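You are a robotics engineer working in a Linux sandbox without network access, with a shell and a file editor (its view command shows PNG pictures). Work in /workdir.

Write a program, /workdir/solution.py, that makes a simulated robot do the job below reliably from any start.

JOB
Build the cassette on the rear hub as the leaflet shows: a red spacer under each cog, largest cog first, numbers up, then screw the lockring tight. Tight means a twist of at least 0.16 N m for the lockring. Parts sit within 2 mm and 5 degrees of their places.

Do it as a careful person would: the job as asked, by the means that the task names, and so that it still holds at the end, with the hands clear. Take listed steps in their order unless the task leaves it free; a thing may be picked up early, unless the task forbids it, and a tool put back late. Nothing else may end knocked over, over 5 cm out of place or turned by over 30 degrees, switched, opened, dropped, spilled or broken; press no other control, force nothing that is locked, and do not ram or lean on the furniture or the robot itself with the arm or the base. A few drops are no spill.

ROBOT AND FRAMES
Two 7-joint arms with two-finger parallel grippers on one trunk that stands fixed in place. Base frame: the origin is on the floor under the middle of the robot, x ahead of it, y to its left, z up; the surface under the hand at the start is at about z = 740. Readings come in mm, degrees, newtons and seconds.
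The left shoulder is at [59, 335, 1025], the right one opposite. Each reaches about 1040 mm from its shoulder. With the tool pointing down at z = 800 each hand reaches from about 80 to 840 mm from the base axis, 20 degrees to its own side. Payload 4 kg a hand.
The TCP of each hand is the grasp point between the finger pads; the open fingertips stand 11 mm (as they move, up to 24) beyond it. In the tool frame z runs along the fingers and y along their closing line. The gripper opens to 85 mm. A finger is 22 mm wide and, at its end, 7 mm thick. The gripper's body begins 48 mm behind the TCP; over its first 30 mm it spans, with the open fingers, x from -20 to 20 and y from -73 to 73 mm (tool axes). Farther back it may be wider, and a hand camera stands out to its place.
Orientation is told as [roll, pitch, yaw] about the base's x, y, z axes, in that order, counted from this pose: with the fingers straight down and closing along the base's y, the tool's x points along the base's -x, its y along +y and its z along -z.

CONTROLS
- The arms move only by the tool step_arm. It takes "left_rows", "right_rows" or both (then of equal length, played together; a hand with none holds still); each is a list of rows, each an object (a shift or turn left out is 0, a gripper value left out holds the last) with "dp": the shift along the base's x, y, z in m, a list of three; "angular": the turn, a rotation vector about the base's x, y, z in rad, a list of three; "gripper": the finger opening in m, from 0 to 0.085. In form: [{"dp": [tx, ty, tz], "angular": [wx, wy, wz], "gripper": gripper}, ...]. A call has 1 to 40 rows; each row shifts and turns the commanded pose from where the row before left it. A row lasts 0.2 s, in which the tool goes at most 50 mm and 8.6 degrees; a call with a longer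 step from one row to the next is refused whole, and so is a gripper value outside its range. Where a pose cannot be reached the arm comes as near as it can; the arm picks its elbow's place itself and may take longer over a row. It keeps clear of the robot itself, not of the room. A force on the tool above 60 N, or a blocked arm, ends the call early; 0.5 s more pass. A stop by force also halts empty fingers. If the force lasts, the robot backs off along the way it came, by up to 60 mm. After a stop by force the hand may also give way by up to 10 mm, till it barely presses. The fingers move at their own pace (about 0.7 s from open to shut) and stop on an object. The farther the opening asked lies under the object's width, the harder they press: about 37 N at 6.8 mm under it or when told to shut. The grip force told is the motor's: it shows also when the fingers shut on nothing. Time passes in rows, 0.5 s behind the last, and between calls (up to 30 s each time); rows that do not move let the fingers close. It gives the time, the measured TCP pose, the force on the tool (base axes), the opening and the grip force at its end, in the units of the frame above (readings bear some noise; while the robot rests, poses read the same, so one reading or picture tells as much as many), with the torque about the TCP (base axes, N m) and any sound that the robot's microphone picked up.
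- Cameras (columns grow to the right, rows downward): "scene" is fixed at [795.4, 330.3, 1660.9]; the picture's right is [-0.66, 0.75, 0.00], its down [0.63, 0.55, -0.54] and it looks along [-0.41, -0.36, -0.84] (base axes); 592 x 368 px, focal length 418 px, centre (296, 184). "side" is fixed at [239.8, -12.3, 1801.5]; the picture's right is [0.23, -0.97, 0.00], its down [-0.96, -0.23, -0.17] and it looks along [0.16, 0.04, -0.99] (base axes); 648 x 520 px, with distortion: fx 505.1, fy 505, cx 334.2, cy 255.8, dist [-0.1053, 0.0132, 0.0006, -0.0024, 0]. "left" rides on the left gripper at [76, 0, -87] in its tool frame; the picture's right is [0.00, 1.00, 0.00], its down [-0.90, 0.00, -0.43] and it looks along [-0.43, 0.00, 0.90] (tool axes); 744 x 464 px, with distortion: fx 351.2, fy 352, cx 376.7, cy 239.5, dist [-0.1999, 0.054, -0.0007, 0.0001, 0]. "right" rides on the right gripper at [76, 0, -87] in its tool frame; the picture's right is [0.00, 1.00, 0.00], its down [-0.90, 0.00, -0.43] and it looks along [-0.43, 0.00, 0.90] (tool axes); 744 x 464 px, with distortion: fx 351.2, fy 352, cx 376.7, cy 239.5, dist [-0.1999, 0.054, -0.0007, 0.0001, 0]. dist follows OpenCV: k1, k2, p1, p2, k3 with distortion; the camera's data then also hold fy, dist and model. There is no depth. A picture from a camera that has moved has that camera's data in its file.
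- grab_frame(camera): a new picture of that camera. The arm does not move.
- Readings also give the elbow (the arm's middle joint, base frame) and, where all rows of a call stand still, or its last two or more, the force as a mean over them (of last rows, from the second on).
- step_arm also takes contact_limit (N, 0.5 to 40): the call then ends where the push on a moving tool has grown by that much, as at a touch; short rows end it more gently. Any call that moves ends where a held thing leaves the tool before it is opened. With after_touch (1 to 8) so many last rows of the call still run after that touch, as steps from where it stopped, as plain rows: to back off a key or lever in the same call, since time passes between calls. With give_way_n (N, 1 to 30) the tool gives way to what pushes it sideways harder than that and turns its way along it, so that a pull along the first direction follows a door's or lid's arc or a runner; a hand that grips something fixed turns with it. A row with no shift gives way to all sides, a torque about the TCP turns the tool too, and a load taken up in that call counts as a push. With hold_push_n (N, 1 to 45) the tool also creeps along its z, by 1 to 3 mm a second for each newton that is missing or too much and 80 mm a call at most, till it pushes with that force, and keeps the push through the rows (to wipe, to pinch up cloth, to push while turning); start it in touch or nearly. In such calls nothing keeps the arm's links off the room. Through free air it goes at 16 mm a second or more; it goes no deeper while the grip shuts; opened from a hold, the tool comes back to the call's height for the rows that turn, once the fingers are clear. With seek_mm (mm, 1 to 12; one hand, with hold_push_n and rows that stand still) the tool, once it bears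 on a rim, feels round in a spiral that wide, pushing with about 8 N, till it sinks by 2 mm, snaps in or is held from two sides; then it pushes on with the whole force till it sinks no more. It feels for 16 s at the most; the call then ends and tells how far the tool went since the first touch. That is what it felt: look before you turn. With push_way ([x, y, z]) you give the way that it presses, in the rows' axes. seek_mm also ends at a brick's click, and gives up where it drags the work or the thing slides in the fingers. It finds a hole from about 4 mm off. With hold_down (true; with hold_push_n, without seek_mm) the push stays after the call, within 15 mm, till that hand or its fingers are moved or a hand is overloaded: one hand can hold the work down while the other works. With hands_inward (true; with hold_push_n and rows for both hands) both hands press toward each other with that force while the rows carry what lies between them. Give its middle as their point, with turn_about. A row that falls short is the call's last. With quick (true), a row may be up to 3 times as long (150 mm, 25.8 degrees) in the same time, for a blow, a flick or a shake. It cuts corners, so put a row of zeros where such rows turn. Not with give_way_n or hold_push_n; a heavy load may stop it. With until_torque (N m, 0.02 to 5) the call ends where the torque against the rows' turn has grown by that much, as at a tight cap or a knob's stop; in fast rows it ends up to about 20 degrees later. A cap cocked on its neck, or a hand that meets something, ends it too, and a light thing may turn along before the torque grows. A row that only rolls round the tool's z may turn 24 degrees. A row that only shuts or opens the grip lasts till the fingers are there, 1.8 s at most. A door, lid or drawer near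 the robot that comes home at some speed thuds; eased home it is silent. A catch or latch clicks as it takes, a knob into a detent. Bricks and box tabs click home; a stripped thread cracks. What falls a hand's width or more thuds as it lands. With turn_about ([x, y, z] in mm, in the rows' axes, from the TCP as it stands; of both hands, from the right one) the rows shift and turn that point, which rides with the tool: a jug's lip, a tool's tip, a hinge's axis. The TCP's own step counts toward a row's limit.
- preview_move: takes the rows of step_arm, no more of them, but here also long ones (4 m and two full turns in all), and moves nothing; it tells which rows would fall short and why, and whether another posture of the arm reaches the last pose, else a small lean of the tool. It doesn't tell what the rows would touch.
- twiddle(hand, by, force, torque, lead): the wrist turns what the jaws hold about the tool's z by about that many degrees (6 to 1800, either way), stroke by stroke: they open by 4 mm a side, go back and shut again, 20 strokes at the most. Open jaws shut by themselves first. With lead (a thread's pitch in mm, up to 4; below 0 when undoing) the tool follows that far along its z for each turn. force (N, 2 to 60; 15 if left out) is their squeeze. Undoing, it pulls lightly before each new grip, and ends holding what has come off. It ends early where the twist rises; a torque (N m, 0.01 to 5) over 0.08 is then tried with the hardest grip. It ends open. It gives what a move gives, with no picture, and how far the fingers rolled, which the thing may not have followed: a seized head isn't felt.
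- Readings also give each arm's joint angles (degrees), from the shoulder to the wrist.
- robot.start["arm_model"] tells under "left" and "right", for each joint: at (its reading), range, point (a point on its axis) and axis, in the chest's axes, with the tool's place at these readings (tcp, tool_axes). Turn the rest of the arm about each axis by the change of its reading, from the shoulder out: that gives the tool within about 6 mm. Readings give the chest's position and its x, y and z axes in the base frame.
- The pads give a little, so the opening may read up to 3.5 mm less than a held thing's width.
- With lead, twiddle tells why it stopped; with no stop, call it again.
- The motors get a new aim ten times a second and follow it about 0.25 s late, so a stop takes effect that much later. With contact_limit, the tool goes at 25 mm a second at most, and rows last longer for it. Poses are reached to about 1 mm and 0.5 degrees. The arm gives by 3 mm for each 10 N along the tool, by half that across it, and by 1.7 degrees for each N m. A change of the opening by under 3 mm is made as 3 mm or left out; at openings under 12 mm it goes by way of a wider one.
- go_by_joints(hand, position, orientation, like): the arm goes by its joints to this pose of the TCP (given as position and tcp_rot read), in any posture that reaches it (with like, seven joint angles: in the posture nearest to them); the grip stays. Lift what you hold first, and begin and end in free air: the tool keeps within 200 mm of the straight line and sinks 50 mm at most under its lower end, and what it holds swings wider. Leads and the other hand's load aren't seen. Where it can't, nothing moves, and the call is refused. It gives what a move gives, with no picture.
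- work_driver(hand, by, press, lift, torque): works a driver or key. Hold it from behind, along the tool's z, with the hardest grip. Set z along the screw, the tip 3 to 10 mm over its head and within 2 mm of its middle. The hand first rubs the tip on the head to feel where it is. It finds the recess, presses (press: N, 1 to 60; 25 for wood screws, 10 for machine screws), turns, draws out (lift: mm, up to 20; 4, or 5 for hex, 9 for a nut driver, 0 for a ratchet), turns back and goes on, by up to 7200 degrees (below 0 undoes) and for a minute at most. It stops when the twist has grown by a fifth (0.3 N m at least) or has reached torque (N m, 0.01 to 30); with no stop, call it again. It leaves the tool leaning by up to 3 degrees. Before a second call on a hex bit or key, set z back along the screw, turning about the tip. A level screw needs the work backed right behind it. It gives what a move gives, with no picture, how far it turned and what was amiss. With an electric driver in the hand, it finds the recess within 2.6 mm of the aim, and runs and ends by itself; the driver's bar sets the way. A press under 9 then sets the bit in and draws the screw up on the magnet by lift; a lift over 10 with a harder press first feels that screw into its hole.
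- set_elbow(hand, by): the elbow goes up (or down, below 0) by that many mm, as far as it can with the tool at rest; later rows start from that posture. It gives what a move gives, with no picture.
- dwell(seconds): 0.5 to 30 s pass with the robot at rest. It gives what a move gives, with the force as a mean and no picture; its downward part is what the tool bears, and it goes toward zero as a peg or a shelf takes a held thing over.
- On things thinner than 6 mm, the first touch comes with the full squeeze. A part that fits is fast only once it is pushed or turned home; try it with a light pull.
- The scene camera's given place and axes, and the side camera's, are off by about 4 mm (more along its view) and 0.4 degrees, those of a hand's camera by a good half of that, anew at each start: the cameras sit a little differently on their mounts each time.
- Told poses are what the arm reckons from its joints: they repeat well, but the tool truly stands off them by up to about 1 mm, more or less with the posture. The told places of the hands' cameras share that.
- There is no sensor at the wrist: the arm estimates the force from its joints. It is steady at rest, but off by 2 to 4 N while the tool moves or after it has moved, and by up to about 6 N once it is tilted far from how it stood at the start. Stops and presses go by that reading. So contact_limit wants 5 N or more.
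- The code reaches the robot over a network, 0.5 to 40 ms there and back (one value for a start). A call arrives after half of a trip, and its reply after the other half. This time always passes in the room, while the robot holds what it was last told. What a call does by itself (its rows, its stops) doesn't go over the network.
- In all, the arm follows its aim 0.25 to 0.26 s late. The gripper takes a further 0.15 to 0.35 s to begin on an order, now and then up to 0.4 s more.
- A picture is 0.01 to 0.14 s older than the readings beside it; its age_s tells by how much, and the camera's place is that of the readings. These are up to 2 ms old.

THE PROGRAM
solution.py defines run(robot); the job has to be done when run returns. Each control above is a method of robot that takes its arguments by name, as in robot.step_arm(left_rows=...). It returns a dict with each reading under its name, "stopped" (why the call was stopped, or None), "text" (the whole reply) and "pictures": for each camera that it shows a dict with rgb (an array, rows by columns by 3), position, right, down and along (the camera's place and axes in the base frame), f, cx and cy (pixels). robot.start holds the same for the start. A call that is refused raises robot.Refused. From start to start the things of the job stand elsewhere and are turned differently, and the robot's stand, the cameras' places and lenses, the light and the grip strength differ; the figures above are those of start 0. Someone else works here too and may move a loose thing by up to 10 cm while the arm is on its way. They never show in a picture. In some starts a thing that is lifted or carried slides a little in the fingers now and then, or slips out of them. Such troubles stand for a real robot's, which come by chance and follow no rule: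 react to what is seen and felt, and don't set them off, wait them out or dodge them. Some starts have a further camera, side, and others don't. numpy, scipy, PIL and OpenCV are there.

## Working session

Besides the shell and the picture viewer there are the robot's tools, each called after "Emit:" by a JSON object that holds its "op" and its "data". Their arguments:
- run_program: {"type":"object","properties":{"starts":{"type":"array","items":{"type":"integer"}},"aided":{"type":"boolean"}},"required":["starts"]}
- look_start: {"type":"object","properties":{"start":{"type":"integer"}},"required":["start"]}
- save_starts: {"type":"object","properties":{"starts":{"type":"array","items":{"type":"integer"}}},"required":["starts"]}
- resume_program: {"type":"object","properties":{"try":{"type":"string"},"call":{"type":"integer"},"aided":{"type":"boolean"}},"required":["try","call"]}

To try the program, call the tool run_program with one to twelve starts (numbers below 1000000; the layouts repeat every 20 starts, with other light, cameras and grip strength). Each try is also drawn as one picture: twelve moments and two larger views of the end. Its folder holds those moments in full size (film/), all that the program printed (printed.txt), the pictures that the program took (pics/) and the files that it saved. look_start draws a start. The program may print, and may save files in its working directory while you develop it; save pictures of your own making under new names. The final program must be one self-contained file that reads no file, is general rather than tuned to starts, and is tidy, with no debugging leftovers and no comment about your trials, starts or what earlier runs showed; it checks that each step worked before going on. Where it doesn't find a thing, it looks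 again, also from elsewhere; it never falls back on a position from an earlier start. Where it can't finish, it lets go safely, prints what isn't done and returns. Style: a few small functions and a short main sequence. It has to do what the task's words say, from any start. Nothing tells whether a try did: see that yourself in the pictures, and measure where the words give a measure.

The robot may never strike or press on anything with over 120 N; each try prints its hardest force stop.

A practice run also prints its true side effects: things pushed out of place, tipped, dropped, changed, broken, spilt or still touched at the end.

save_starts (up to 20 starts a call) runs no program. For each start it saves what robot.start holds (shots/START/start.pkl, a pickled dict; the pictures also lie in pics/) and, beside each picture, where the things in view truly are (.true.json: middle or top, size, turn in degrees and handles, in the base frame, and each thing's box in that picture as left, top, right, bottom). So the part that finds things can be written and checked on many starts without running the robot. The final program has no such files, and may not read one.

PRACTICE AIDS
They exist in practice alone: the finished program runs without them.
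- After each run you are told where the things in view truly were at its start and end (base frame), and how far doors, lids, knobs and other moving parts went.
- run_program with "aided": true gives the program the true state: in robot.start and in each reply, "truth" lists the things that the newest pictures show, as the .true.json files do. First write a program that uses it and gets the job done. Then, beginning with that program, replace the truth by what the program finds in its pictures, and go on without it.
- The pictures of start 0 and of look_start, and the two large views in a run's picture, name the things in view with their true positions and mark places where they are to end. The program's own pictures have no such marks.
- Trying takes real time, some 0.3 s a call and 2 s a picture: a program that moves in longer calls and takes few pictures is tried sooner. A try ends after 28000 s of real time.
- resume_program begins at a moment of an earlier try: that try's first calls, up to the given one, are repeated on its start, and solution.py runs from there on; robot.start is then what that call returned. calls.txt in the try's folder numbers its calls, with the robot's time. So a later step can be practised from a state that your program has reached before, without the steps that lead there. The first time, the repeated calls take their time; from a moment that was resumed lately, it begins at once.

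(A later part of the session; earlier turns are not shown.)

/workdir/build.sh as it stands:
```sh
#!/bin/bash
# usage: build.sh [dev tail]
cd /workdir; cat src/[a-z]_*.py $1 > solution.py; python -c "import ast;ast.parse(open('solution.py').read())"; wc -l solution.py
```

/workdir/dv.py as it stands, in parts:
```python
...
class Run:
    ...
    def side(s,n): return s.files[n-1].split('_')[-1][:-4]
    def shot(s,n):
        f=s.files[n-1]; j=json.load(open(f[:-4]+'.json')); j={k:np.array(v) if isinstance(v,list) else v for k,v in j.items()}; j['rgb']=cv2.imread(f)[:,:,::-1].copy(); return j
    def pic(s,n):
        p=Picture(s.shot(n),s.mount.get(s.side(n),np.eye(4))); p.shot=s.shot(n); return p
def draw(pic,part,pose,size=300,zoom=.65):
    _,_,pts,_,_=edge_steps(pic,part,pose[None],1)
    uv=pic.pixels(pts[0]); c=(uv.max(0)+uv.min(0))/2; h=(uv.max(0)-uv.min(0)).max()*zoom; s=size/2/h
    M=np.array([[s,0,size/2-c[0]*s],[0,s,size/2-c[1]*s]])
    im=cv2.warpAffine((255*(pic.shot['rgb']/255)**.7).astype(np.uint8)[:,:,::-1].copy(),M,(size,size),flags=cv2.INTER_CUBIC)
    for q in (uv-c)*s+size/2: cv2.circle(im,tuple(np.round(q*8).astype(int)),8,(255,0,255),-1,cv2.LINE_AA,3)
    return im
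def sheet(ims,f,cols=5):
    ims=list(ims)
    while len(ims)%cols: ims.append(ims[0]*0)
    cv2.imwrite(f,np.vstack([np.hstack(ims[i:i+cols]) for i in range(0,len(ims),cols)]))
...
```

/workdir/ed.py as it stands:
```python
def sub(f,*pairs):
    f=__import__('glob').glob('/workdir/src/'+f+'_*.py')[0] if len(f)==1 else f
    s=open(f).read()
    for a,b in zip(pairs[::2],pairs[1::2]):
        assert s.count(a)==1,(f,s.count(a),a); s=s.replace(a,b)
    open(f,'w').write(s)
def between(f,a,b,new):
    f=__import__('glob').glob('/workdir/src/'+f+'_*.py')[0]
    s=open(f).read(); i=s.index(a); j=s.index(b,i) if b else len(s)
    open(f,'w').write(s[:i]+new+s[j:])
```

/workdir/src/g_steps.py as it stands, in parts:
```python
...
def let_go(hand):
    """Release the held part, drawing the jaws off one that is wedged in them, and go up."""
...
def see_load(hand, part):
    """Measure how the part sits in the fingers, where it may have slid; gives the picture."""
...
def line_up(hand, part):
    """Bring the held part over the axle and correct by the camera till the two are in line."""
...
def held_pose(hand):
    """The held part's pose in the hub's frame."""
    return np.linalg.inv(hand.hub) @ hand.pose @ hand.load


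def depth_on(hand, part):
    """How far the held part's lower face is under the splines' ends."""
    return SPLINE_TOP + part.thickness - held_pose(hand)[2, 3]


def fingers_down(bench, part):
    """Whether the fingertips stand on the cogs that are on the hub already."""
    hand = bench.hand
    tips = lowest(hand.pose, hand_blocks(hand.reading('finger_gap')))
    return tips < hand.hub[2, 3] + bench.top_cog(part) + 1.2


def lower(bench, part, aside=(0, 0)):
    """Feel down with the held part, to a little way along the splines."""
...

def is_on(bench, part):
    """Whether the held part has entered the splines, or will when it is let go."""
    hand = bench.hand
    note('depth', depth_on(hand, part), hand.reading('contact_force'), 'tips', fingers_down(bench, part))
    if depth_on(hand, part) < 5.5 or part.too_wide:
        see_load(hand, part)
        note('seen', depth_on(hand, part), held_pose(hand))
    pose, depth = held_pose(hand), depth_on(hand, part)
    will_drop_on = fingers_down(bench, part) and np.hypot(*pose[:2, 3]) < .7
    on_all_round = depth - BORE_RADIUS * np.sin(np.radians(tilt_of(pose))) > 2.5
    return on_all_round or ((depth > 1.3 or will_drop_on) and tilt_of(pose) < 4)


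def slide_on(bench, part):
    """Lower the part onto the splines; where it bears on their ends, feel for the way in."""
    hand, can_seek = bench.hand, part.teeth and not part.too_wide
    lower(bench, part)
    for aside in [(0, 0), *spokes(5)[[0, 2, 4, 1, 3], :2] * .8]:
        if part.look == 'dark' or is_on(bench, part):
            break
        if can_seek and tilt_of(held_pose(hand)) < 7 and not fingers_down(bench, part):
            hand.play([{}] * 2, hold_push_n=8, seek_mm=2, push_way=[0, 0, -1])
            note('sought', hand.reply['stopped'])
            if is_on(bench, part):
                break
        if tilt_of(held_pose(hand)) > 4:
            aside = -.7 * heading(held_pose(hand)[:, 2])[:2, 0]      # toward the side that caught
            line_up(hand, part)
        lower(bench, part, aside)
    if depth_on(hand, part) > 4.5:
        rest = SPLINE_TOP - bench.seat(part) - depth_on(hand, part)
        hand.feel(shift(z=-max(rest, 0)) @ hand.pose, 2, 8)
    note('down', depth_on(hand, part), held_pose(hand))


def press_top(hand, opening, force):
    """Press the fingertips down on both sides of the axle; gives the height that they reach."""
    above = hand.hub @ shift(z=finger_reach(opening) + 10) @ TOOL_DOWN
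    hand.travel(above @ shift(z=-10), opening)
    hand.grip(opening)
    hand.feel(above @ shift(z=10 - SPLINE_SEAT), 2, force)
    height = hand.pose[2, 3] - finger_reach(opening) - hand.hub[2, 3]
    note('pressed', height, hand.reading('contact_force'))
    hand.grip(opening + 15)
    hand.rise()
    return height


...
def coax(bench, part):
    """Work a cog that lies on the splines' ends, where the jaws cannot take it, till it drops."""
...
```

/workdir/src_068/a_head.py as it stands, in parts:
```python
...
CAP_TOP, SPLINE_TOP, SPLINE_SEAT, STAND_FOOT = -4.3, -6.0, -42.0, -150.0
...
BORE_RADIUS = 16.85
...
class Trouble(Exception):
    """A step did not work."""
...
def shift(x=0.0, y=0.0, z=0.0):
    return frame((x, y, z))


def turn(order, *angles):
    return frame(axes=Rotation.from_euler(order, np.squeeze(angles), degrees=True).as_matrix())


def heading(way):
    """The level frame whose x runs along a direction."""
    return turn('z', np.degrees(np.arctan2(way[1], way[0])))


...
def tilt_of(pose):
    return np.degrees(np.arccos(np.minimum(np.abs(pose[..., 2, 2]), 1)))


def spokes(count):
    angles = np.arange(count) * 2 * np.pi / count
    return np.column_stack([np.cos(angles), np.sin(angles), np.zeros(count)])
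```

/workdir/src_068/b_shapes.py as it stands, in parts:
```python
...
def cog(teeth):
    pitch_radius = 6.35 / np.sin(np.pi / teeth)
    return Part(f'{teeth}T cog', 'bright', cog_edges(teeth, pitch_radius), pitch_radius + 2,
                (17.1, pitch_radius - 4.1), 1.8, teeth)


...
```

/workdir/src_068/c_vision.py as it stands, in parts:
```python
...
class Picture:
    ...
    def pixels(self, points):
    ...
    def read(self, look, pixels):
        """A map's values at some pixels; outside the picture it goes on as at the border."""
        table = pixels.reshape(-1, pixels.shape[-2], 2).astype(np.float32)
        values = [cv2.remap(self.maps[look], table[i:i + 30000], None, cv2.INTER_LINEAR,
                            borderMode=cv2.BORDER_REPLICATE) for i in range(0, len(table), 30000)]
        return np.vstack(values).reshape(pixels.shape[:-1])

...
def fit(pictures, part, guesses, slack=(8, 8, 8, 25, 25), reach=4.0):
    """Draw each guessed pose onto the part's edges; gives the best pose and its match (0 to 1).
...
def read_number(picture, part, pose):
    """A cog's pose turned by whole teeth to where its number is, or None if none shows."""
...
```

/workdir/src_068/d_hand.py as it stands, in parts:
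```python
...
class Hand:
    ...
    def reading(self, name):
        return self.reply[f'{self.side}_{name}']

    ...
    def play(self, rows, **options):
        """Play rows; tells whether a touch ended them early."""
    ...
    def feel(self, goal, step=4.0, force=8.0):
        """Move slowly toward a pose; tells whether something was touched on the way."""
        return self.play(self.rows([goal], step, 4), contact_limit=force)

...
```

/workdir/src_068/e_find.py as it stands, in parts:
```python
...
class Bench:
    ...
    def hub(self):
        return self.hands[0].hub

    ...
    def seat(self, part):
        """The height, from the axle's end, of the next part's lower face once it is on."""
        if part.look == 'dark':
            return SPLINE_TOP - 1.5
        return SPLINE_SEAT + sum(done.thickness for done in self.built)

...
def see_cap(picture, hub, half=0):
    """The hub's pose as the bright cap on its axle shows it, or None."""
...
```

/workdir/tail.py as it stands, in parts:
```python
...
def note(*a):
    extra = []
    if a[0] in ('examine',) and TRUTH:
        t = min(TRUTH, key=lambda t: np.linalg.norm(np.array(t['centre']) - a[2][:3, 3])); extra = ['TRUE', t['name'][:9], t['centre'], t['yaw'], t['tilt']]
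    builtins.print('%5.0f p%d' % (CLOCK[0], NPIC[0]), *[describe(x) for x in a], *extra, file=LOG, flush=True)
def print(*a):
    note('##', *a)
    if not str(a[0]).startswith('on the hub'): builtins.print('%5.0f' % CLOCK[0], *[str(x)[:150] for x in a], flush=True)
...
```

```bash
cd /workdir && for r in runs/070*; do echo == $r; awk '/MISPLACED/{f=1} f' $r/log.txt | grep -v -E " (cap|number|plan|preview) " | cut -c1-150 | head -14; done
```

```text
== runs/070_start300
  156 p22 ## MISPLACED 3 5.3 0 0
  166 p23 seated None 0.17
  176 p23 pressed -39.87 [1.8, -1.4, 3.2]
  179 p24 seated None 0.16
  181 p25 found 21T cog [607.4, 21.3, 751.9]/[1.8, -17.8, 6.3] 0.73
  188 p27 examine 21T cog [603.8, 22.4, 759.1]/[3.2, -16.2, 6.2] 0.91 [0.9244738817214966, 0.8887084722518921] TRUE twenty-on [604.0, 22.0, 758.0] -15
  195 p27 picked [625.8, 12.9, 784.1]/[-12.6, -0.8, 65.8] 30.8 [-1.1, 0.0, 0.6]
  199 p28 load [1.0, 2.8, -4.3]/[14.1, -10.7, -8.6] 0.67
  199 p28 meeting [470.0, 0.0, 1060.0]/[-90.0, 0.0, 166.9] [475.4, -43.3, 1003.4]/[94.0, -2.5, -156.0] [467.9, -24.0, 1030.9]/[-79.1, 66.4, -155.9]
  217 p28 taken [475.2, -43.8, 1004.7]/[93.8, -1.9, -156.1] [469.3, -0.9, 1059.9]/[-89.8, 0.1, 166.9] 32.0 [-1.3, -1.4, 1.6]
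  233 p29 load [-1.1, -1.4, 0.9]/[0.7, -0.2, -0.3] 0.62
  265 p31 examine 21T cog [570.6, 186.8, 763.0]/[-0.0, -0.0, -6.0] 0.98 [1.0, 0.9624748229980469] TRUE twenty-on [571.0, 187.0, 761.0] 127.0 0
  275 p31 picked [567.7, 205.0, 764.9]/[0.4, 0.1, 96.9] 87.0 [-0.6, 2.2, 0.1]
  286 p32 load [0.4, 1.1, -0.6]/[-0.2, -0.2, 1.3] 0.89
== runs/070_start301
  184 p23 ## MISPLACED 5 4.5 25 3
  195 p24 seated None 0.11
  205 p24 pressed -39.57 [-1.7, 1.3, 6.7]
  209 p25 seated None 0.15
  211 p26 found 21T cog [710.9, 254.2, 749.0]/[0.1, 0.1, 7.8] 0.7
  223 p28 examine 21T cog [711.8, 255.7, 745.4]/[0.0, 0.0, 7.7] 0.95 [1.0, 0.8929113745689392] TRUE twenty-on [712.0, 255.0, 745.0] 4.0 180
  231 p28 picked [686.1, 236.2, 769.1]/[0.3, 45.0, 144.9] 26.0 [0.7, 0.8, 2.3]
  236 p29 load [-0.1, 0.4, 1.9]/[-0.2, 0.3, -0.2] 0.71
  236 p29 meeting [470.0, 0.0, 1060.0]/[-90.0, 0.0, 159.7] [482.7, -40.1, 1119.7]/[89.8, -8.5, -155.2] [471.6, -26.0, 1091.3]/[90.2, 42.8, 24.9]
  249 p29 ## 21T cog: it slipped out of the fingers
  269 p30 seated None 0.12
  376 p42 ## Not done, as not found: 21T cog: 21T cog, spacer 2, 19T cog, spacer 3, 17T cog, spacer 4, 16T cog, spacer 5, 15T cog, spacer 6, 14T cog, 
== runs/070_start302
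  140 p20 ## MISPLACED 3 1.0 -50 0
  153 p21 seated None 0.13
  158 p21 pressed 15.02 [-0.8, 0.1, 2.6]
  162 p22 seated None 0.17
  280 p34 ## Not done, as not found: 21T cog: 21T cog, spacer 2, 19T cog, spacer 3, 17T cog, spacer 4, 16T cog, spacer 5, 15T cog, spacer 6, 14T cog, 
== runs/070_start303
  159 p21 ## MISPLACED 3 0.8 -15 0
  169 p22 seated None 0.2
  175 p22 pressed 2.62 [1.2, 0.3, 3.6]
  179 p23 seated None 0.19
  180 p24 found 21T cog [556.8, -14.0, 753.3]/[10.9, -7.5, -6.9] 0.85
  189 p26 examine 21T cog [554.8, -13.4, 756.5]/[9.1, -9.9, 10.2] 0.92 [0.952405571937561, 0.8928355574607849] TRUE twenty-on [555.0, -13.0, 755.0] -2
  196 p26 picked [581.2, -14.0, 779.2]/[-7.6, -1.0, 87.3] 30.9 [2.5, 1.0, 2.2]
  199 p27 load [-0.5, 0.1, 0.4]/[-0.8, 0.0, -0.1] 0.72
  199 p27 meeting [470.0, 0.0, 1060.0]/[-90.0, 0.0, 175.4] [476.6, -38.1, 1002.4]/[91.6, 8.3, -165.2] [467.5, -20.3, 1030.3]/[-89.4, 77.0, -174.8]
  219 p27 taken [477.1, -38.8, 1003.6]/[91.6, 8.6, -165.5] [469.6, -0.6, 1060.5]/[-89.8, 0.1, 175.3] 32.0 [3.0, -3.5, 5.6]
  234 p28 load [0.0, -0.4, 3.8]/[0.5, -0.0, -0.2] 0.61
  265 p30 examine 21T cog [520.4, 136.0, 762.1]/[0.0, 0.0, 6.8] 1.0 [1.0, 1.0] TRUE twenty-on [520.0, 136.0, 761.0] 20.0 0
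  275 p30 picked [532.5, 150.8, 765.5]/[-0.3, -0.1, 49.6] 86.7 [4.2, 0.1, -0.1]
  289 p31 load [-0.5, 1.2, 0.9]/[0.1, -0.3, -1.5] 0.84
== runs/070_start304
  152 p21 ## MISPLACED 8 2.9 6 0
  163 p22 seated None 0.08
  172 p22 pressed -24.38 [-1.1, -1.4, -1.6]
  176 p23 seated None 0.06
  275 p35 ## Not done, as not found: 21T cog: 21T cog, spacer 2, 19T cog, spacer 3, 17T cog, spacer 4, 16T cog, spacer 5, 15T cog, spacer 6, 14T cog, 
== runs/070_start305
  162 p22 ## MISPLACED 3 4.9 70 0
  178 p23 seated None 0.06
  187 p23 pressed -28.98 [-1.5, -1.9, -0.6]
  190 p24 seated None 0.06
  248 p31 found 21T cog [449.4, 119.8, 757.9]/[-2.1, 12.3, -2.3] 0.64
  264 p33 examine 21T cog [449.0, 120.2, 756.8]/[-2.1, 12.5, -2.7] 0.83 [0.8522507548332214, 0.802141547203064] TRUE twenty-on [450.0, 119.0, 755.0] 6
  271 p33 picked [447.7, 93.2, 780.1]/[-3.8, 12.0, -11.5] 20.8 [-0.9, 0.6, 3.4]
  272 p33 ## 21T cog: the grasp missed
  276 p34 seated None 0.13
  319 p39 found 21T cog [446.8, 116.9, 757.7]/[0.6, 12.6, 2.0] 0.71
  327 p41 examine 21T cog [447.4, 116.0, 759.5]/[1.0, 12.8, 2.1] 0.83 [0.8587280511856079, 0.7922415733337402] TRUE twenty-on [448.0, 117.0, 755.0] 66
  334 p41 picked [429.6, 133.0, 784.8]/[10.6, 7.0, 54.0] 21.2 [-1.4, -2.2, 2.3]
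  336 p41 ## 21T cog: the grasp missed
  340 p42 seated None 0.09
== runs/070_start306
  159 p21 ## MISPLACED 8 0.5 -15 0
  170 p22 seated None 0.18
  179 p22 pressed -39.88 [1.7, -0.5, 0.1]
  183 p23 seated None 0.14
  184 p24 found 21T cog [568.6, 46.7, 753.6]/[2.0, 10.1, -2.1] 0.71
  193 p26 examine 21T cog [570.0, 46.2, 751.7]/[1.9, 10.0, -2.3] 0.96 [1.0, 0.9268744587898254] TRUE twenty-on [569.0, 45.0, 749.0] -161.0 169
  201 p26 picked [574.7, 73.3, 769.7]/[1.9, 9.8, -2.2] 31.9 [1.5, -0.9, 1.7]
  205 p27 load [-0.0, -0.2, 0.3]/[0.2, 0.3, 0.7] 0.47
  205 p27 meeting [470.0, 0.0, 1060.0]/[-90.0, 0.0, -179.7] [477.4, -37.6, 1115.9]/[88.2, -9.0, -170.1] [469.5, -19.0, 1088.1]/[-90.2, -0.6, 179.7]
  222 p27 taken [478.3, -37.2, 1115.1]/[88.2, -9.5, -170.2] [469.0, 0.5, 1059.1]/[-90.3, 0.2, -179.6] 34.0 [0.6, -1.3, 0.2]
  238 p28 load [-0.5, -0.7, 3.1]/[-0.5, 1.2, 3.6] 0.58
  261 p30 examine 21T cog [471.8, 238.5, 763.9]/[-3.1, 2.1, -6.2] 1.0 [1.0, 1.0] TRUE twenty-on [471.0, 237.0, 762.0] 109.0 4
  272 p30 picked [482.3, 253.4, 766.6]/[0.4, 3.9, 54.0] 86.3 [3.9, 0.1, -0.5]
  283 p31 load [2.1, 1.9, 0.1]/[-1.8, 2.9, 1.4] 0.81
== runs/070_start307
  162 p22 ## MISPLACED 3 3.8 6 3
  172 p23 seated None 0.12
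  181 p23 pressed -39.27 [0.2, 1.0, 6.2]
  185 p24 seated None 0.1
  232 p31 found 21T cog [723.2, 185.7, 744.4]/[-0.2, 3.0, -1.6] 0.76
  241 p33 examine 21T cog [722.8, 185.6, 743.6]/[-0.5, 3.3, -1.6] 0.94 [0.9789541959762573, 0.8967767357826233] TRUE twenty-on [724.0, 187.0, 743.0] -
  253 p33 picked [707.4, 212.1, 763.8]/[-0.1, 42.0, -164.4] 28.4 [-0.3, 3.7, 8.0]
  258 p34 load [-0.9, -1.3, -1.0]/[-1.6, 10.3, -1.3] 0.55
  258 p34 meeting [470.0, 0.0, 1060.0]/[-90.0, 0.0, 156.4] [482.9, -38.8, 1001.3]/[-90.5, -9.8, 22.2] [471.4, -23.0, 1029.5]/[87.7, -18.1, 32.7]
  283 p34 taken [483.4, -39.5, 1001.6]/[-90.2, -10.5, 22.4] [470.0, 0.2, 1060.3]/[-90.1, 0.2, 156.2] 32.0 [-1.6, -3.5, -2.0]
  303 p35 load [-0.3, 0.4, 2.8]/[-0.7, 0.2, -2.0] 0.61
  333 p37 examine 21T cog [570.1, 282.9, 763.3]/[3.0, 2.8, -8.7] 1.0 [1.0, 0.9965369701385498] TRUE twenty-on [571.0, 284.0, 762.0] -150.0 4
  343 p37 picked [571.3, 284.8, 760.3]/[4.1, -1.0, 51.2] 85.3 [0.8, 2.6, 0.3]
  344 p37 ## 21T cog: the grasp missed
```

```bash
cd /workdir && cat > e.py <<'E'
exec(open('ed.py').read())
between('g','def is_on','def press_top','''def is_on(bench, part):
    """Whether the held part has entered the splines, or will when it is let go."""
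    hand = bench.hand
    note('depth', depth_on(hand, part), hand.reading('contact_force'), 'tips', fingers_down(bench, part))
    if depth_on(hand, part) < 5.5 or part.too_wide:
        see_load(hand, part)
        note('seen', depth_on(hand, part), held_pose(hand))
    pose, depth = held_pose(hand), depth_on(hand, part)
    on_all_round = depth - BORE_RADIUS * np.sin(np.radians(tilt_of(pose))) > 2.5
    will_drop_on = depth > 1.3 or (fingers_down(bench, part) and np.hypot(*pose[:2, 3]) < .7)
    return on_all_round or (will_drop_on and tilt_of(pose) < 4 and not part.too_wide)


def slide_on(bench, part):
    """Lower the part onto the splines; where it bears on their ends, feel for the way in."""
    hand, can_seek = bench.hand, part.teeth and not part.too_wide
    lower(bench, part)
    for aside in [(0, 0), *spokes(5)[[0, 2, 4, 1, 3], :2] * .8]:
        if part.look == 'dark' or is_on(bench, part):
            break
        if can_seek and tilt_of(held_pose(hand)) < 7 and not fingers_down(bench, part):
            hand.play([{}] * 2, hold_push_n=8, seek_mm=2, push_way=[0, 0, -1])
            note('sought', hand.reply['stopped'])
            if is_on(bench, part):
                break
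        if tilt_of(held_pose(hand)) > 4:
            aside = -.7 * heading(held_pose(hand)[:, 2])[:2, 0]      # toward the side that caught
            line_up(hand, part)
        lower(bench, part, aside)
    else:
        if part.too_wide and not is_on(bench, part):      # drawing the jaws off would drag it down
            raise Trouble('it does not go onto the splines')
    if depth_on(hand, part) > 2.5:
        rest = SPLINE_TOP - bench.seat(part) - depth_on(hand, part)
        hand.feel(shift(z=-max(rest, 0)) @ hand.pose, 2, 8)
    note('down', depth_on(hand, part), held_pose(hand))


''')
sub('g',"    if depth_on(hand, part) > 2.5:\n","    if depth_on(hand, part) > 4.5 or part.too_wide:\n")
E
python e.py; cat > xcoax.py <<'E'

import random
_slide_on = slide_on; DONE = set()
def slide_on(bench, part):
    if not part.teeth or part.too_wide or part.name in DONE: return _slide_on(bench, part)
    DONE.add(part.name); hand = bench.hand; rnd = random.Random(str(bench.robot.start['left_position']) + part.name)
    r, a, yaw, h = rnd.choice([1.5, 3, 5, 8]), rnd.uniform(0, 6.3), rnd.choice([0, 0, 6, -15, 25, -50, 70]), rnd.choice([0, 0, 3])
    note('## MISPLACED', r, round(a, 1), yaw, h)
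    hand.feel(hand.hub @ shift(r * np.cos(a), r * np.sin(a), 3) @ turn('z', yaw) @ np.linalg.inv(hand.load))
    hand.feel(shift(z=-6.5 + h) @ hand.pose, 1, 5)
    let_go(hand); coax(bench, part)
_put_on = put_on
def put_on(bench, part):
    if part.name == 'spacer 5': raise Trouble('END')
    _put_on(bench, part)
E
cat dev.py xcoax.py > tail.py; ./build.sh tail.py
```

```text
1270 solution.py
```

Emit:
{"op": "run_program", "data": {"starts": [308,309,310,311], "aided": true}}

```text
start 308: the program ran to its end; ended at 699 s after 460 calls; force stops 0; side effects: none; picture: runs/071_start308/film.png
truly, at the start (base frame, mm): cassette spacer middle [324.0, 257.0, 755.0], turned -90.0 degrees; twenty-one-tooth cog middle [520.0, 236.0, 761.0], turned -90.0 degrees; cassette spacer middle [324.0, 188.0, 755.0], turned -90.0 degrees; nineteen-tooth cog middle [585.0, 140.0, 761.0], turned -90.0 degrees; cassette spacer middle [324.0, 119.0, 755.0], turned -90.0 degrees; seventeen-tooth cog middle [585.0, -38.0, 761.0], turned -90.0 degrees; cassette spacer middle [324.0, 50.0, 755.0], turned -90.0 degrees; sixteen-tooth cog middle [518.0, -140.0, 761.0], turned -90.0 degrees; cassette spacer middle [324.0, -19.0, 755.0], turned -90.0 degrees; fifteen-tooth cog middle [408.0, 248.0, 761.0], turned -90.0 degrees; cassette spacer middle [324.0, -88.0, 755.0], turned -90.0 degrees; fourteen-tooth cog middle [412.0, 153.0, 761.0], turned -90.0 degrees; cassette spacer middle [324.0, -157.0, 755.0], turned -90.0 degrees; thirteen-tooth cog middle [412.0, -53.0, 761.0], turned -90.0 degrees; cassette spacer middle [392.0, 50.0, 755.0], turned -90.0 degrees; twelve-tooth cog middle [408.0, -148.0, 761.0], turned -90.0 degrees
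truly, at the end (base frame, mm): cassette spacer middle [475.0, 50.0, 862.0], turned -89.0 degrees; twenty-one-tooth cog middle [475.0, 50.0, 856.0], turned -90.0 degrees; cassette spacer middle [324.0, 188.0, 755.0], turned -90.0 degrees; nineteen-tooth cog middle [475.0, 50.0, 860.0], turned -91.0 degrees; cassette spacer middle [324.0, 119.0, 755.0], turned -90.0 degrees; seventeen-tooth cog middle [475.0, 50.0, 864.0], turned -90.0 degrees; cassette spacer middle [324.0, 50.0, 755.0], turned -90.0 degrees; sixteen-tooth cog middle [475.0, 50.0, 869.0], turned -90.0 degrees; cassette spacer middle [324.0, -19.0, 755.0], turned -90.0 degrees; fifteen-tooth cog middle [406.0, 248.0, 762.0], turned -88.0 degrees; cassette spacer middle [475.0, 50.0, 867.0], turned -90.0 degrees; fourteen-tooth cog middle [412.0, 153.0, 761.0], turned -88.0 degrees; cassette spacer middle [475.0, 50.0, 858.0], turned -87.0 degrees; thirteen-tooth cog middle [412.0, -53.0, 761.0], turned -90.0 degrees; cassette spacer middle [475.0, 50.0, 853.0], turned -90.0 degrees; twelve-tooth cog middle [408.0, -148.0, 761.0], turned -90.0 degrees
  589 16T cog: it slipped out of the fingers
  694 Not done, as END: spacer 5, 15T cog, spacer 6, 14T cog, spacer 7, 13T cog, spacer 8, 12T cog, lockring, tightening.
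sim 699 s, real 505 s, 86 pictures {'step_arm': 357, 'go_by_joints': 10, 'grab_frame': 82, 'preview_move': 9}

start 309: the program ran to its end; ended at 651 s after 407 calls; force stops 0; side effects: none; picture: runs/071_start309/film.png
truly, at the start (base frame, mm): cassette spacer middle [374.0, 207.0, 755.0], turned -90.0 degrees; twenty-one-tooth cog middle [570.0, 186.0, 761.0], turned -90.0 degrees; cassette spacer middle [374.0, 138.0, 755.0], turned -90.0 degrees; nineteen-tooth cog middle [635.0, 90.0, 761.0], turned -90.0 degrees; cassette spacer middle [374.0, 69.0, 755.0], turned -90.0 degrees; seventeen-tooth cog middle [635.0, -88.0, 761.0], turned -90.0 degrees; cassette spacer middle [374.0, 0.0, 755.0], turned -90.0 degrees; sixteen-tooth cog middle [568.0, -190.0, 761.0], turned -90.0 degrees; cassette spacer middle [374.0, -69.0, 755.0], turned -90.0 degrees; fifteen-tooth cog middle [457.0, 198.0, 761.0], turned -84.0 degrees; cassette spacer middle [374.0, -138.0, 755.0], turned -90.0 degrees; fourteen-tooth cog middle [462.0, 103.0, 761.0], turned -90.0 degrees; cassette spacer middle [374.0, -207.0, 755.0], turned -90.0 degrees; thirteen-tooth cog middle [462.0, -103.0, 761.0], turned -90.0 degrees; cassette spacer middle [442.0, 0.0, 755.0], turned -90.0 degrees; twelve-tooth cog middle [458.0, -198.0, 761.0], turned -90.0 degrees
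truly, at the end (base frame, mm): cassette spacer middle [525.0, 0.0, 862.0], turned -93.0 degrees; twenty-one-tooth cog middle [525.0, 0.0, 856.0], turned -90.0 degrees; cassette spacer middle [374.0, 138.0, 755.0], turned -90.0 degrees; nineteen-tooth cog middle [525.0, 0.0, 860.0], turned -90.0 degrees; cassette spacer middle [374.0, 69.0, 755.0], turned -90.0 degrees; seventeen-tooth cog middle [523.0, 7.0, 885.0], turned -87.0 degrees; cassette spacer middle [374.0, 0.0, 755.0], turned -90.0 degrees; sixteen-tooth cog middle [568.0, -190.0, 761.0], turned -90.0 degrees; cassette spacer middle [374.0, -69.0, 755.0], turned -90.0 degrees; fifteen-tooth cog middle [457.0, 198.0, 761.0], turned -84.0 degrees; cassette spacer middle [374.0, -138.0, 755.0], turned -90.0 degrees; fourteen-tooth cog middle [462.0, 103.0, 761.0], turned -90.0 degrees; cassette spacer middle [525.0, 0.0, 858.0], turned -94.0 degrees; thirteen-tooth cog middle [462.0, -103.0, 761.0], turned -90.0 degrees; cassette spacer middle [525.0, 0.0, 853.0], turned -90.0 degrees; twelve-tooth cog middle [458.0, -198.0, 761.0], turned -90.0 degrees
  285 19T cog: the grasp missed
  329 19T cog: it slipped out of the fingers
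  526 17T cog: it is not where it was seen
  542 17T cog: it is not where it was seen
  645 Not done, as not found: 17T cog: 17T cog, spacer 4, 16T cog, spacer 5, 15T cog, spacer 6, 14T cog, spacer 7, 13T cog, spacer 8, 12T cog, lockring, tightening.
sim 651 s, real 447 s, 83 pictures {'step_arm': 294, 'grab_frame': 75, 'go_by_joints': 7, 'preview_move': 7}

start 310: the program ran to its end; ended at 702 s after 412 calls; force stops 0; side effects: none; picture: runs/071_start310/film.png
truly, at the start (base frame, mm): cassette spacer middle [474.0, 157.0, 755.0], turned -90.0 degrees; twenty-one-tooth cog middle [670.0, 136.0, 761.0], turned -90.0 degrees; cassette spacer middle [474.0, 88.0, 755.0], turned -90.0 degrees; nineteen-tooth cog middle [735.0, 40.0, 761.0], turned -90.0 degrees; cassette spacer middle [474.0, 19.0, 755.0], turned -90.0 degrees; seventeen-tooth cog middle [735.0, -138.0, 761.0], turned -90.0 degrees; cassette spacer middle [474.0, -50.0, 755.0], turned -90.0 degrees; sixteen-tooth cog middle [668.0, -240.0, 761.0], turned -90.0 degrees; cassette spacer middle [474.0, -119.0, 755.0], turned -90.0 degrees; fifteen-tooth cog middle [558.0, 148.0, 761.0], turned -90.0 degrees; cassette spacer middle [474.0, -188.0, 755.0], turned -90.0 degrees; fourteen-tooth cog middle [562.0, 53.0, 761.0], turned -90.0 degrees; cassette spacer middle [474.0, -257.0, 755.0], turned -90.0 degrees; thirteen-tooth cog middle [562.0, -153.0, 761.0], turned -90.0 degrees; cassette spacer middle [542.0, -50.0, 755.0], turned -90.0 degrees; twelve-tooth cog middle [558.0, -248.0, 761.0], turned -90.0 degrees
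truly, at the end (base frame, mm): cassette spacer middle [625.0, -50.0, 858.0], turned -90.0 degrees; twenty-one-tooth cog middle [625.0, -49.0, 856.0], turned -91.0 degrees; cassette spacer middle [625.0, -50.0, 867.0], turned -87.0 degrees; nineteen-tooth cog middle [625.0, -49.0, 860.0], turned -90.0 degrees; cassette spacer middle [474.0, 19.0, 755.0], turned -90.0 degrees; seventeen-tooth cog middle [625.0, -50.0, 864.0], turned -89.0 degrees; cassette spacer middle [474.0, -50.0, 755.0], turned -90.0 degrees; sixteen-tooth cog middle [632.0, -47.0, 885.0], turned -84.0 degrees; cassette spacer middle [474.0, -119.0, 755.0], turned -90.0 degrees; fifteen-tooth cog middle [558.0, 148.0, 761.0], turned -90.0 degrees; cassette spacer middle [474.0, -188.0, 755.0], turned -90.0 degrees; fourteen-tooth cog middle [562.0, 53.0, 761.0], turned -90.0 degrees; cassette spacer middle [625.0, -50.0, 862.0], turned -87.0 degrees; thirteen-tooth cog middle [562.0, -153.0, 761.0], turned -90.0 degrees; cassette spacer middle [625.0, -50.0, 853.0], turned -89.0 degrees; twelve-tooth cog middle [558.0, -248.0, 761.0], turned -90.0 degrees
  695 Not done, as not found: 16T cog: 16T cog, spacer 5, 15T cog, spacer 6, 14T cog, spacer 7, 13T cog, spacer 8, 12T cog, lockring, tightening.
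sim 702 s, real 489 s, 79 pictures {'step_arm': 335, 'go_by_joints': 10, 'grab_frame': 78, 'preview_move': 6}

start 311: the program ran to its end; ended at 653 s after 402 calls; force stops 0; side effects: none; picture: runs/071_start311/film.png
truly, at the start (base frame, mm): cassette spacer middle [274.0, 107.0, 755.0], turned -90.0 degrees; twenty-one-tooth cog middle [470.0, 86.0, 761.0], turned -90.0 degrees; cassette spacer middle [274.0, 38.0, 755.0], turned -90.0 degrees; nineteen-tooth cog middle [535.0, -10.0, 761.0], turned -90.0 degrees; cassette spacer middle [274.0, -31.0, 755.0], turned -90.0 degrees; seventeen-tooth cog middle [535.0, -188.0, 761.0], turned -90.0 degrees; cassette spacer middle [274.0, -100.0, 755.0], turned -90.0 degrees; sixteen-tooth cog middle [468.0, -290.0, 761.0], turned -90.0 degrees; cassette spacer middle [274.0, -169.0, 755.0], turned -90.0 degrees; fifteen-tooth cog middle [358.0, 98.0, 761.0], turned -90.0 degrees; cassette spacer middle [274.0, -238.0, 755.0], turned -90.0 degrees; fourteen-tooth cog middle [362.0, 3.0, 761.0], turned -90.0 degrees; cassette spacer middle [274.0, -307.0, 755.0], turned -90.0 degrees; thirteen-tooth cog middle [362.0, -203.0, 761.0], turned -90.0 degrees; cassette spacer middle [342.0, -100.0, 755.0], turned -90.0 degrees; twelve-tooth cog middle [358.0, -298.0, 761.0], turned -90.0 degrees
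truly, at the end (base frame, mm): cassette spacer middle [425.0, -100.0, 862.0], turned -89.0 degrees; twenty-one-tooth cog middle [425.0, -100.0, 856.0], turned -90.0 degrees; cassette spacer middle [274.0, 38.0, 755.0], turned -90.0 degrees; nineteen-tooth cog middle [425.0, -100.0, 860.0], turned -91.0 degrees; cassette spacer middle [274.0, -31.0, 755.0], turned -90.0 degrees; seventeen-tooth cog middle [429.0, -104.0, 885.0], turned -16.0 degrees; cassette spacer middle [274.0, -100.0, 755.0], turned -90.0 degrees; sixteen-tooth cog middle [468.0, -290.0, 761.0], turned -90.0 degrees; cassette spacer middle [274.0, -169.0, 755.0], turned -90.0 degrees; fifteen-tooth cog middle [358.0, 98.0, 761.0], turned -90.0 degrees; cassette spacer middle [274.0, -238.0, 755.0], turned -90.0 degrees; fourteen-tooth cog middle [362.0, 3.0, 761.0], turned -90.0 degrees; cassette spacer middle [425.0, -100.0, 858.0], turned -92.0 degrees; thirteen-tooth cog middle [362.0, -203.0, 761.0], turned -90.0 degrees; cassette spacer middle [425.0, -100.0, 853.0], turned -95.0 degrees; twelve-tooth cog middle [358.0, -298.0, 761.0], turned -90.0 degrees
  129 spacer 1: it is not seen in the fingers
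  552 17T cog: it is not where it was seen
  647 Not done, as not found: 17T cog: 17T cog, spacer 4, 16T cog, spacer 5, 15T cog, spacer 6, 14T cog, spacer 7, 13T cog, spacer 8, 12T cog, lockring, tightening.
sim 653 s, real 465 s, 83 pictures {'step_arm': 307, 'go_by_joints': 4, 'grab_frame': 77, 'preview_move': 4}
```

```bash
cd /workdir && for r in runs/071*; do echo == $r; grep -E "MISPL|coax|steered|cog$|##|pressed" $r/log.txt | grep -v "spacer .$" | cut -c1-170 | head -40; done
```

```text
== runs/071_start308
  150 p22 ## on the hub: 21T cog
  221 p29 ## MISPLACED 8 5.8 6 3
  229 p30 coax None 0.29
  241 p31 pressed -2.28 [0.0, 0.0, 3.5]
  339 p44 ## on the hub: 19T cog
  412 p51 ## MISPLACED 5 3.5 0 3
  420 p52 coax None 0.28
  432 p53 pressed 2.02 [-0.6, -0.5, 1.6]
  475 p59 ## on the hub: 17T cog
  529 p66 ## MISPLACED 8 1.5 0 3
  537 p67 coax None 0.35
  549 p68 pressed -3.78 [0.7, -1.4, 0.9]
  589 p72 ## 16T cog: it slipped out of the fingers
  694 p86 ## on the hub: 16T cog
  694 p86 ## Not done, as END: spacer 5, 15T cog, spacer 6, 14T cog, spacer 7, 13T cog, spacer 8, 12T cog, lockring, tightening.
== runs/071_start309
  164 p24 ## on the hub: 21T cog
  229 p31 ## MISPLACED 5 1.4 70 3
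  241 p32 coax None 0.27
  255 p33 pressed -22.58 [-1.7, 1.2, 4.9]
  285 p37 ## 19T cog: the grasp missed
  329 p43 ## 19T cog: it slipped out of the fingers
  434 p53 ## on the hub: 19T cog
  490 p60 ## MISPLACED 3 1.9 6 3
  497 p61 coax None 0.35
  509 p62 pressed -1.78 [0.0, -0.2, 1.4]
  526 p66 ## 17T cog: it is not where it was seen
  542 p70 ## 17T cog: it is not where it was seen
  645 p83 ## Not done, as not found: 17T cog: 17T cog, spacer 4, 16T cog, spacer 5, 15T cog, spacer 6, 14T cog, spacer 7, 13T cog, spacer 8, 12T cog, lockring, tightening
== runs/071_start310
  174 p22 ## on the hub: 21T cog
  225 p26 pressed -35.39 [0.0, -0.7, 7.9]
  252 p29 ## MISPLACED 1.5 3.2 -15 0
  265 p30 coax [-1.9, -2.5, -6.5]/[22.8, -10.4, -17.7] 0.88
  283 p30 steered [-1.9, -2.5, -6.5]/[22.8, -10.4, -17.7] [-0.2, 0.2, -4.5]/[-0.3, 0.2, 154.3] [-0.8, 0.0, 5.8] None
  290 p31 coax None 0.4
  296 p32 ## on the hub: 19T cog
  347 p39 ## MISPLACED 8 5.3 25 0
  356 p40 coax None 0.32
  369 p41 pressed -2.29 [0.3, 0.4, 1.1]
  518 p57 ## on the hub: 17T cog
  573 p64 ## MISPLACED 8 0.6 0 0
  582 p65 coax None 0.34
  595 p66 pressed -2.39 [0.4, 0.4, 2.0]
  695 p79 ## Not done, as not found: 16T cog: 16T cog, spacer 5, 15T cog, spacer 6, 14T cog, spacer 7, 13T cog, spacer 8, 12T cog, lockring, tightening.
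== runs/071_start311
  129 p20 ## spacer 1: it is not seen in the fingers
  230 p31 ## on the hub: 21T cog
  288 p38 ## MISPLACED 3 0.7 -50 0
  299 p39 coax None 0.26
  311 p40 pressed -3.99 [-0.7, 1.3, 2.4]
  453 p56 ## on the hub: 19T cog
  508 p63 ## MISPLACED 1.5 4.5 70 3
  519 p64 coax None 0.41
  529 p65 pressed -3.79 [-0.1, 0.5, 1.3]
  552 p70 ## 17T cog: it is not where it was seen
  647 p83 ## Not done, as not found: 17T cog: 17T cog, spacer 4, 16T cog, spacer 5, 15T cog, spacer 6, 14T cog, spacer 7, 13T cog, spacer 8, 12T cog, lockring, tightening
```

```bash
cd /workdir && cat > e.py <<'E'
exec(open('dv.py').read())
ims=[]
for run,ns in (('071_start308',(30,52,67)),('071_start309',(32,61,62,63)),('071_start310',(30,40,65,67)),('071_start311',(39,64,66)),('070_start302',(22,)),('070_start304',(23,))):
  R=Run(run)
  for n in ns:
    p=R.pic(n); hub=R.hub[R.side(n)][:3,3]+[0,0,-6]; c=p.pixels(hub); h=55*p.focal[0]/np.linalg.norm(hub-p.pose[:3,3]); s=160/h
    im=cv2.warpAffine((255*(p.shot['rgb']/255)**.7).astype(np.uint8)[:,:,::-1].copy(),np.array([[s,0,160-c[0]*s],[0,s,160-c[1]*s]]),(320,320),flags=cv2.INTER_CUBIC)
    cv2.putText(im,'%s p%d'%(run[-3:],n),(5,20),0,.7,(0,255,255),2); ims.append(im)
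sheet(ims,'v/a.png',4)
E
python e.py
```

```text
(no output)
```

View /workdir/v/a.png

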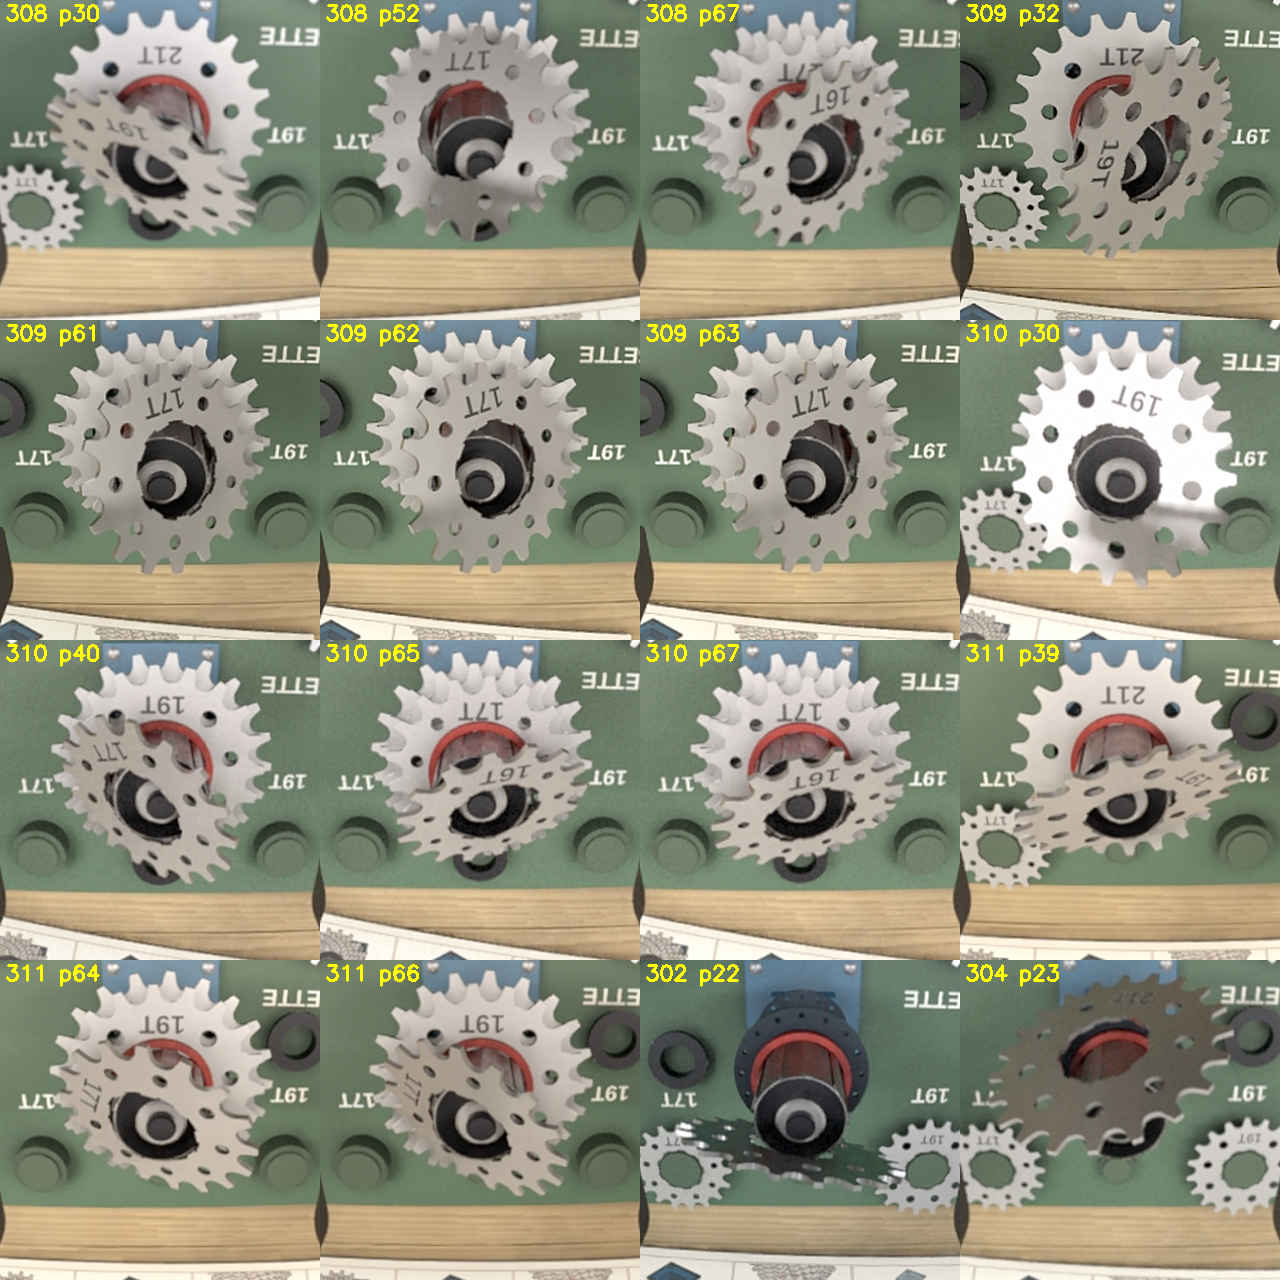

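```bash
cd /workdir && cat > e.py <<'E'
exec(open('dv.py').read())
sc=[0]
def note(*a):
    if a[0]=='number': sc[0]=a[2][-1]
CASES=[('071_start308',30,19),('071_start308',52,17),('071_start308',67,16),('071_start309',32,19),('071_start309',61,17),('071_start310',30,19),('071_start310',40,17),('071_start310',65,16),('071_start311',39,19),('071_start311',64,17),('071_start311',65,17),('068_start2817',30,21),('068_start2859',93,12),('061_start415',85,12)]
ims=[]
for run,n,t in CASES:
    R=Run(run); p=R.pic(n); part=cog(t); hub=R.hub[R.side(n)]; h=see_cap(p,hub); hub=hub if h is None else h
    res=[]
    for way in range(0,360,20):
        for tilt,off in ((12,1.5),(25,3),(33,5),(40,7),(48,8)):
            g=hub@turn('z',way)@shift(off,0,-4.5-tilt/12)@turn('yz',tilt,-way)[:,:]
            g=hub@turn('z',way)@shift(off,0,-4.5-tilt/12)@turn('y',tilt)@turn('z',-way)
            pose,m=fit([p],part,[g@s for s in part.spins],(3,3,3,10,10),3); res.append((m,pose))
    res.sort(key=lambda r:-r[0]); m,pose=res[0]; q=read_number(p,part,pose); e=np.linalg.inv(hub)@pose
    d=heading(e[:,2])[:3,0]
    print(run,n,t,'cap',h is not None,'match %.2f num %.2f tilt %.0f dir %.0f along %.1f across %.1f z %.1f'%(m,sc[0],tilt_of(e),np.degrees(np.arctan2(d[1],d[0])),e[:3,3]@d,np.cross(d,e[:3,3])[2],e[2,3]),[round(float(r[0]),2) for r in res[:12:2]])
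    ims.append(draw(p,part,pose))
sheet(ims,'v/a.png',5)
E
python e.py
```

```text
071_start308 30 19 cap False match 0.60 num 0.90 tilt 42 dir -43 along 8.7 across 0.7 z -8.9 [0.6, 0.33, 0.31, 0.29, 0.28, 0.28]
071_start308 52 17 cap True match 0.62 num 0.96 tilt 38 dir -149 along 11.6 across -0.4 z -8.6 [0.62, 0.61, 0.4, 0.31, 0.28, 0.27]
071_start308 67 16 cap True match 0.83 num 0.94 tilt 35 dir 84 along 8.8 across 0.4 z -6.8 [0.83, 0.44, 0.37, 0.36, 0.36, 0.35]
071_start309 32 19 cap False match 0.30 num 0.46 tilt 11 dir 56 along 0.9 across -1.7 z -7.3 [0.3, 0.3, 0.3, 0.29, 0.28, 0.28]
071_start309 61 17 cap True match 0.80 num 0.94 tilt 40 dir 117 along 6.9 across -0.2 z -7.9 [0.8, 0.79, 0.79, 0.79, 0.38, 0.34]
071_start310 30 19 cap True match 0.88 num 0.93 tilt 25 dir -131 along 3.0 across 0.3 z -6.8 [0.88, 0.88, 0.88, 0.88, 0.88, 0.88]
071_start310 40 17 cap True match 0.77 num 0.90 tilt 39 dir -62 along 8.6 across 1.1 z -8.9 [0.77, 0.62, 0.38, 0.33, 0.32, 0.32]
071_start310 65 16 cap True match 0.83 num 0.94 tilt 34 dir 30 along 8.2 across 0.7 z -8.1 [0.83, 0.42, 0.34, 0.33, 0.33, 0.33]
071_start311 39 19 cap True match 0.47 num 0.83 tilt 41 dir 24 along 6.4 across 0.8 z -7.8 [0.47, 0.29, 0.28, 0.27, 0.27, 0.26]
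071_start311 64 17 cap True match 0.77 num 0.88 tilt 33 dir -46 along 3.7 across -0.7 z -4.7 [0.77, 0.77, 0.34, 0.33, 0.32, 0.32]
071_start311 65 17 cap True match 0.78 num 0.89 tilt 33 dir -46 along 3.7 across -0.8 z -4.6 [0.78, 0.78, 0.33, 0.33, 0.33, 0.33]
068_start2817 30 21 cap True match 0.81 num 0.93 tilt 33 dir -141 along 4.0 across 0.4 z -5.3 [0.81, 0.81, 0.81, 0.81, 0.81, 0.81]
068_start2859 93 12 cap True match 0.90 num 0.93 tilt 4 dir 150 along 1.2 across 0.2 z -4.5 [0.9, 0.9, 0.9, 0.9, 0.9, 0.9]
061_start415 85 12 cap True match 0.96 num 0.95 tilt 5 dir 119 along 0.7 across -0.4 z -5.9 [0.96, 0.96, 0.96, 0.96, 0.96, 0.96]
```

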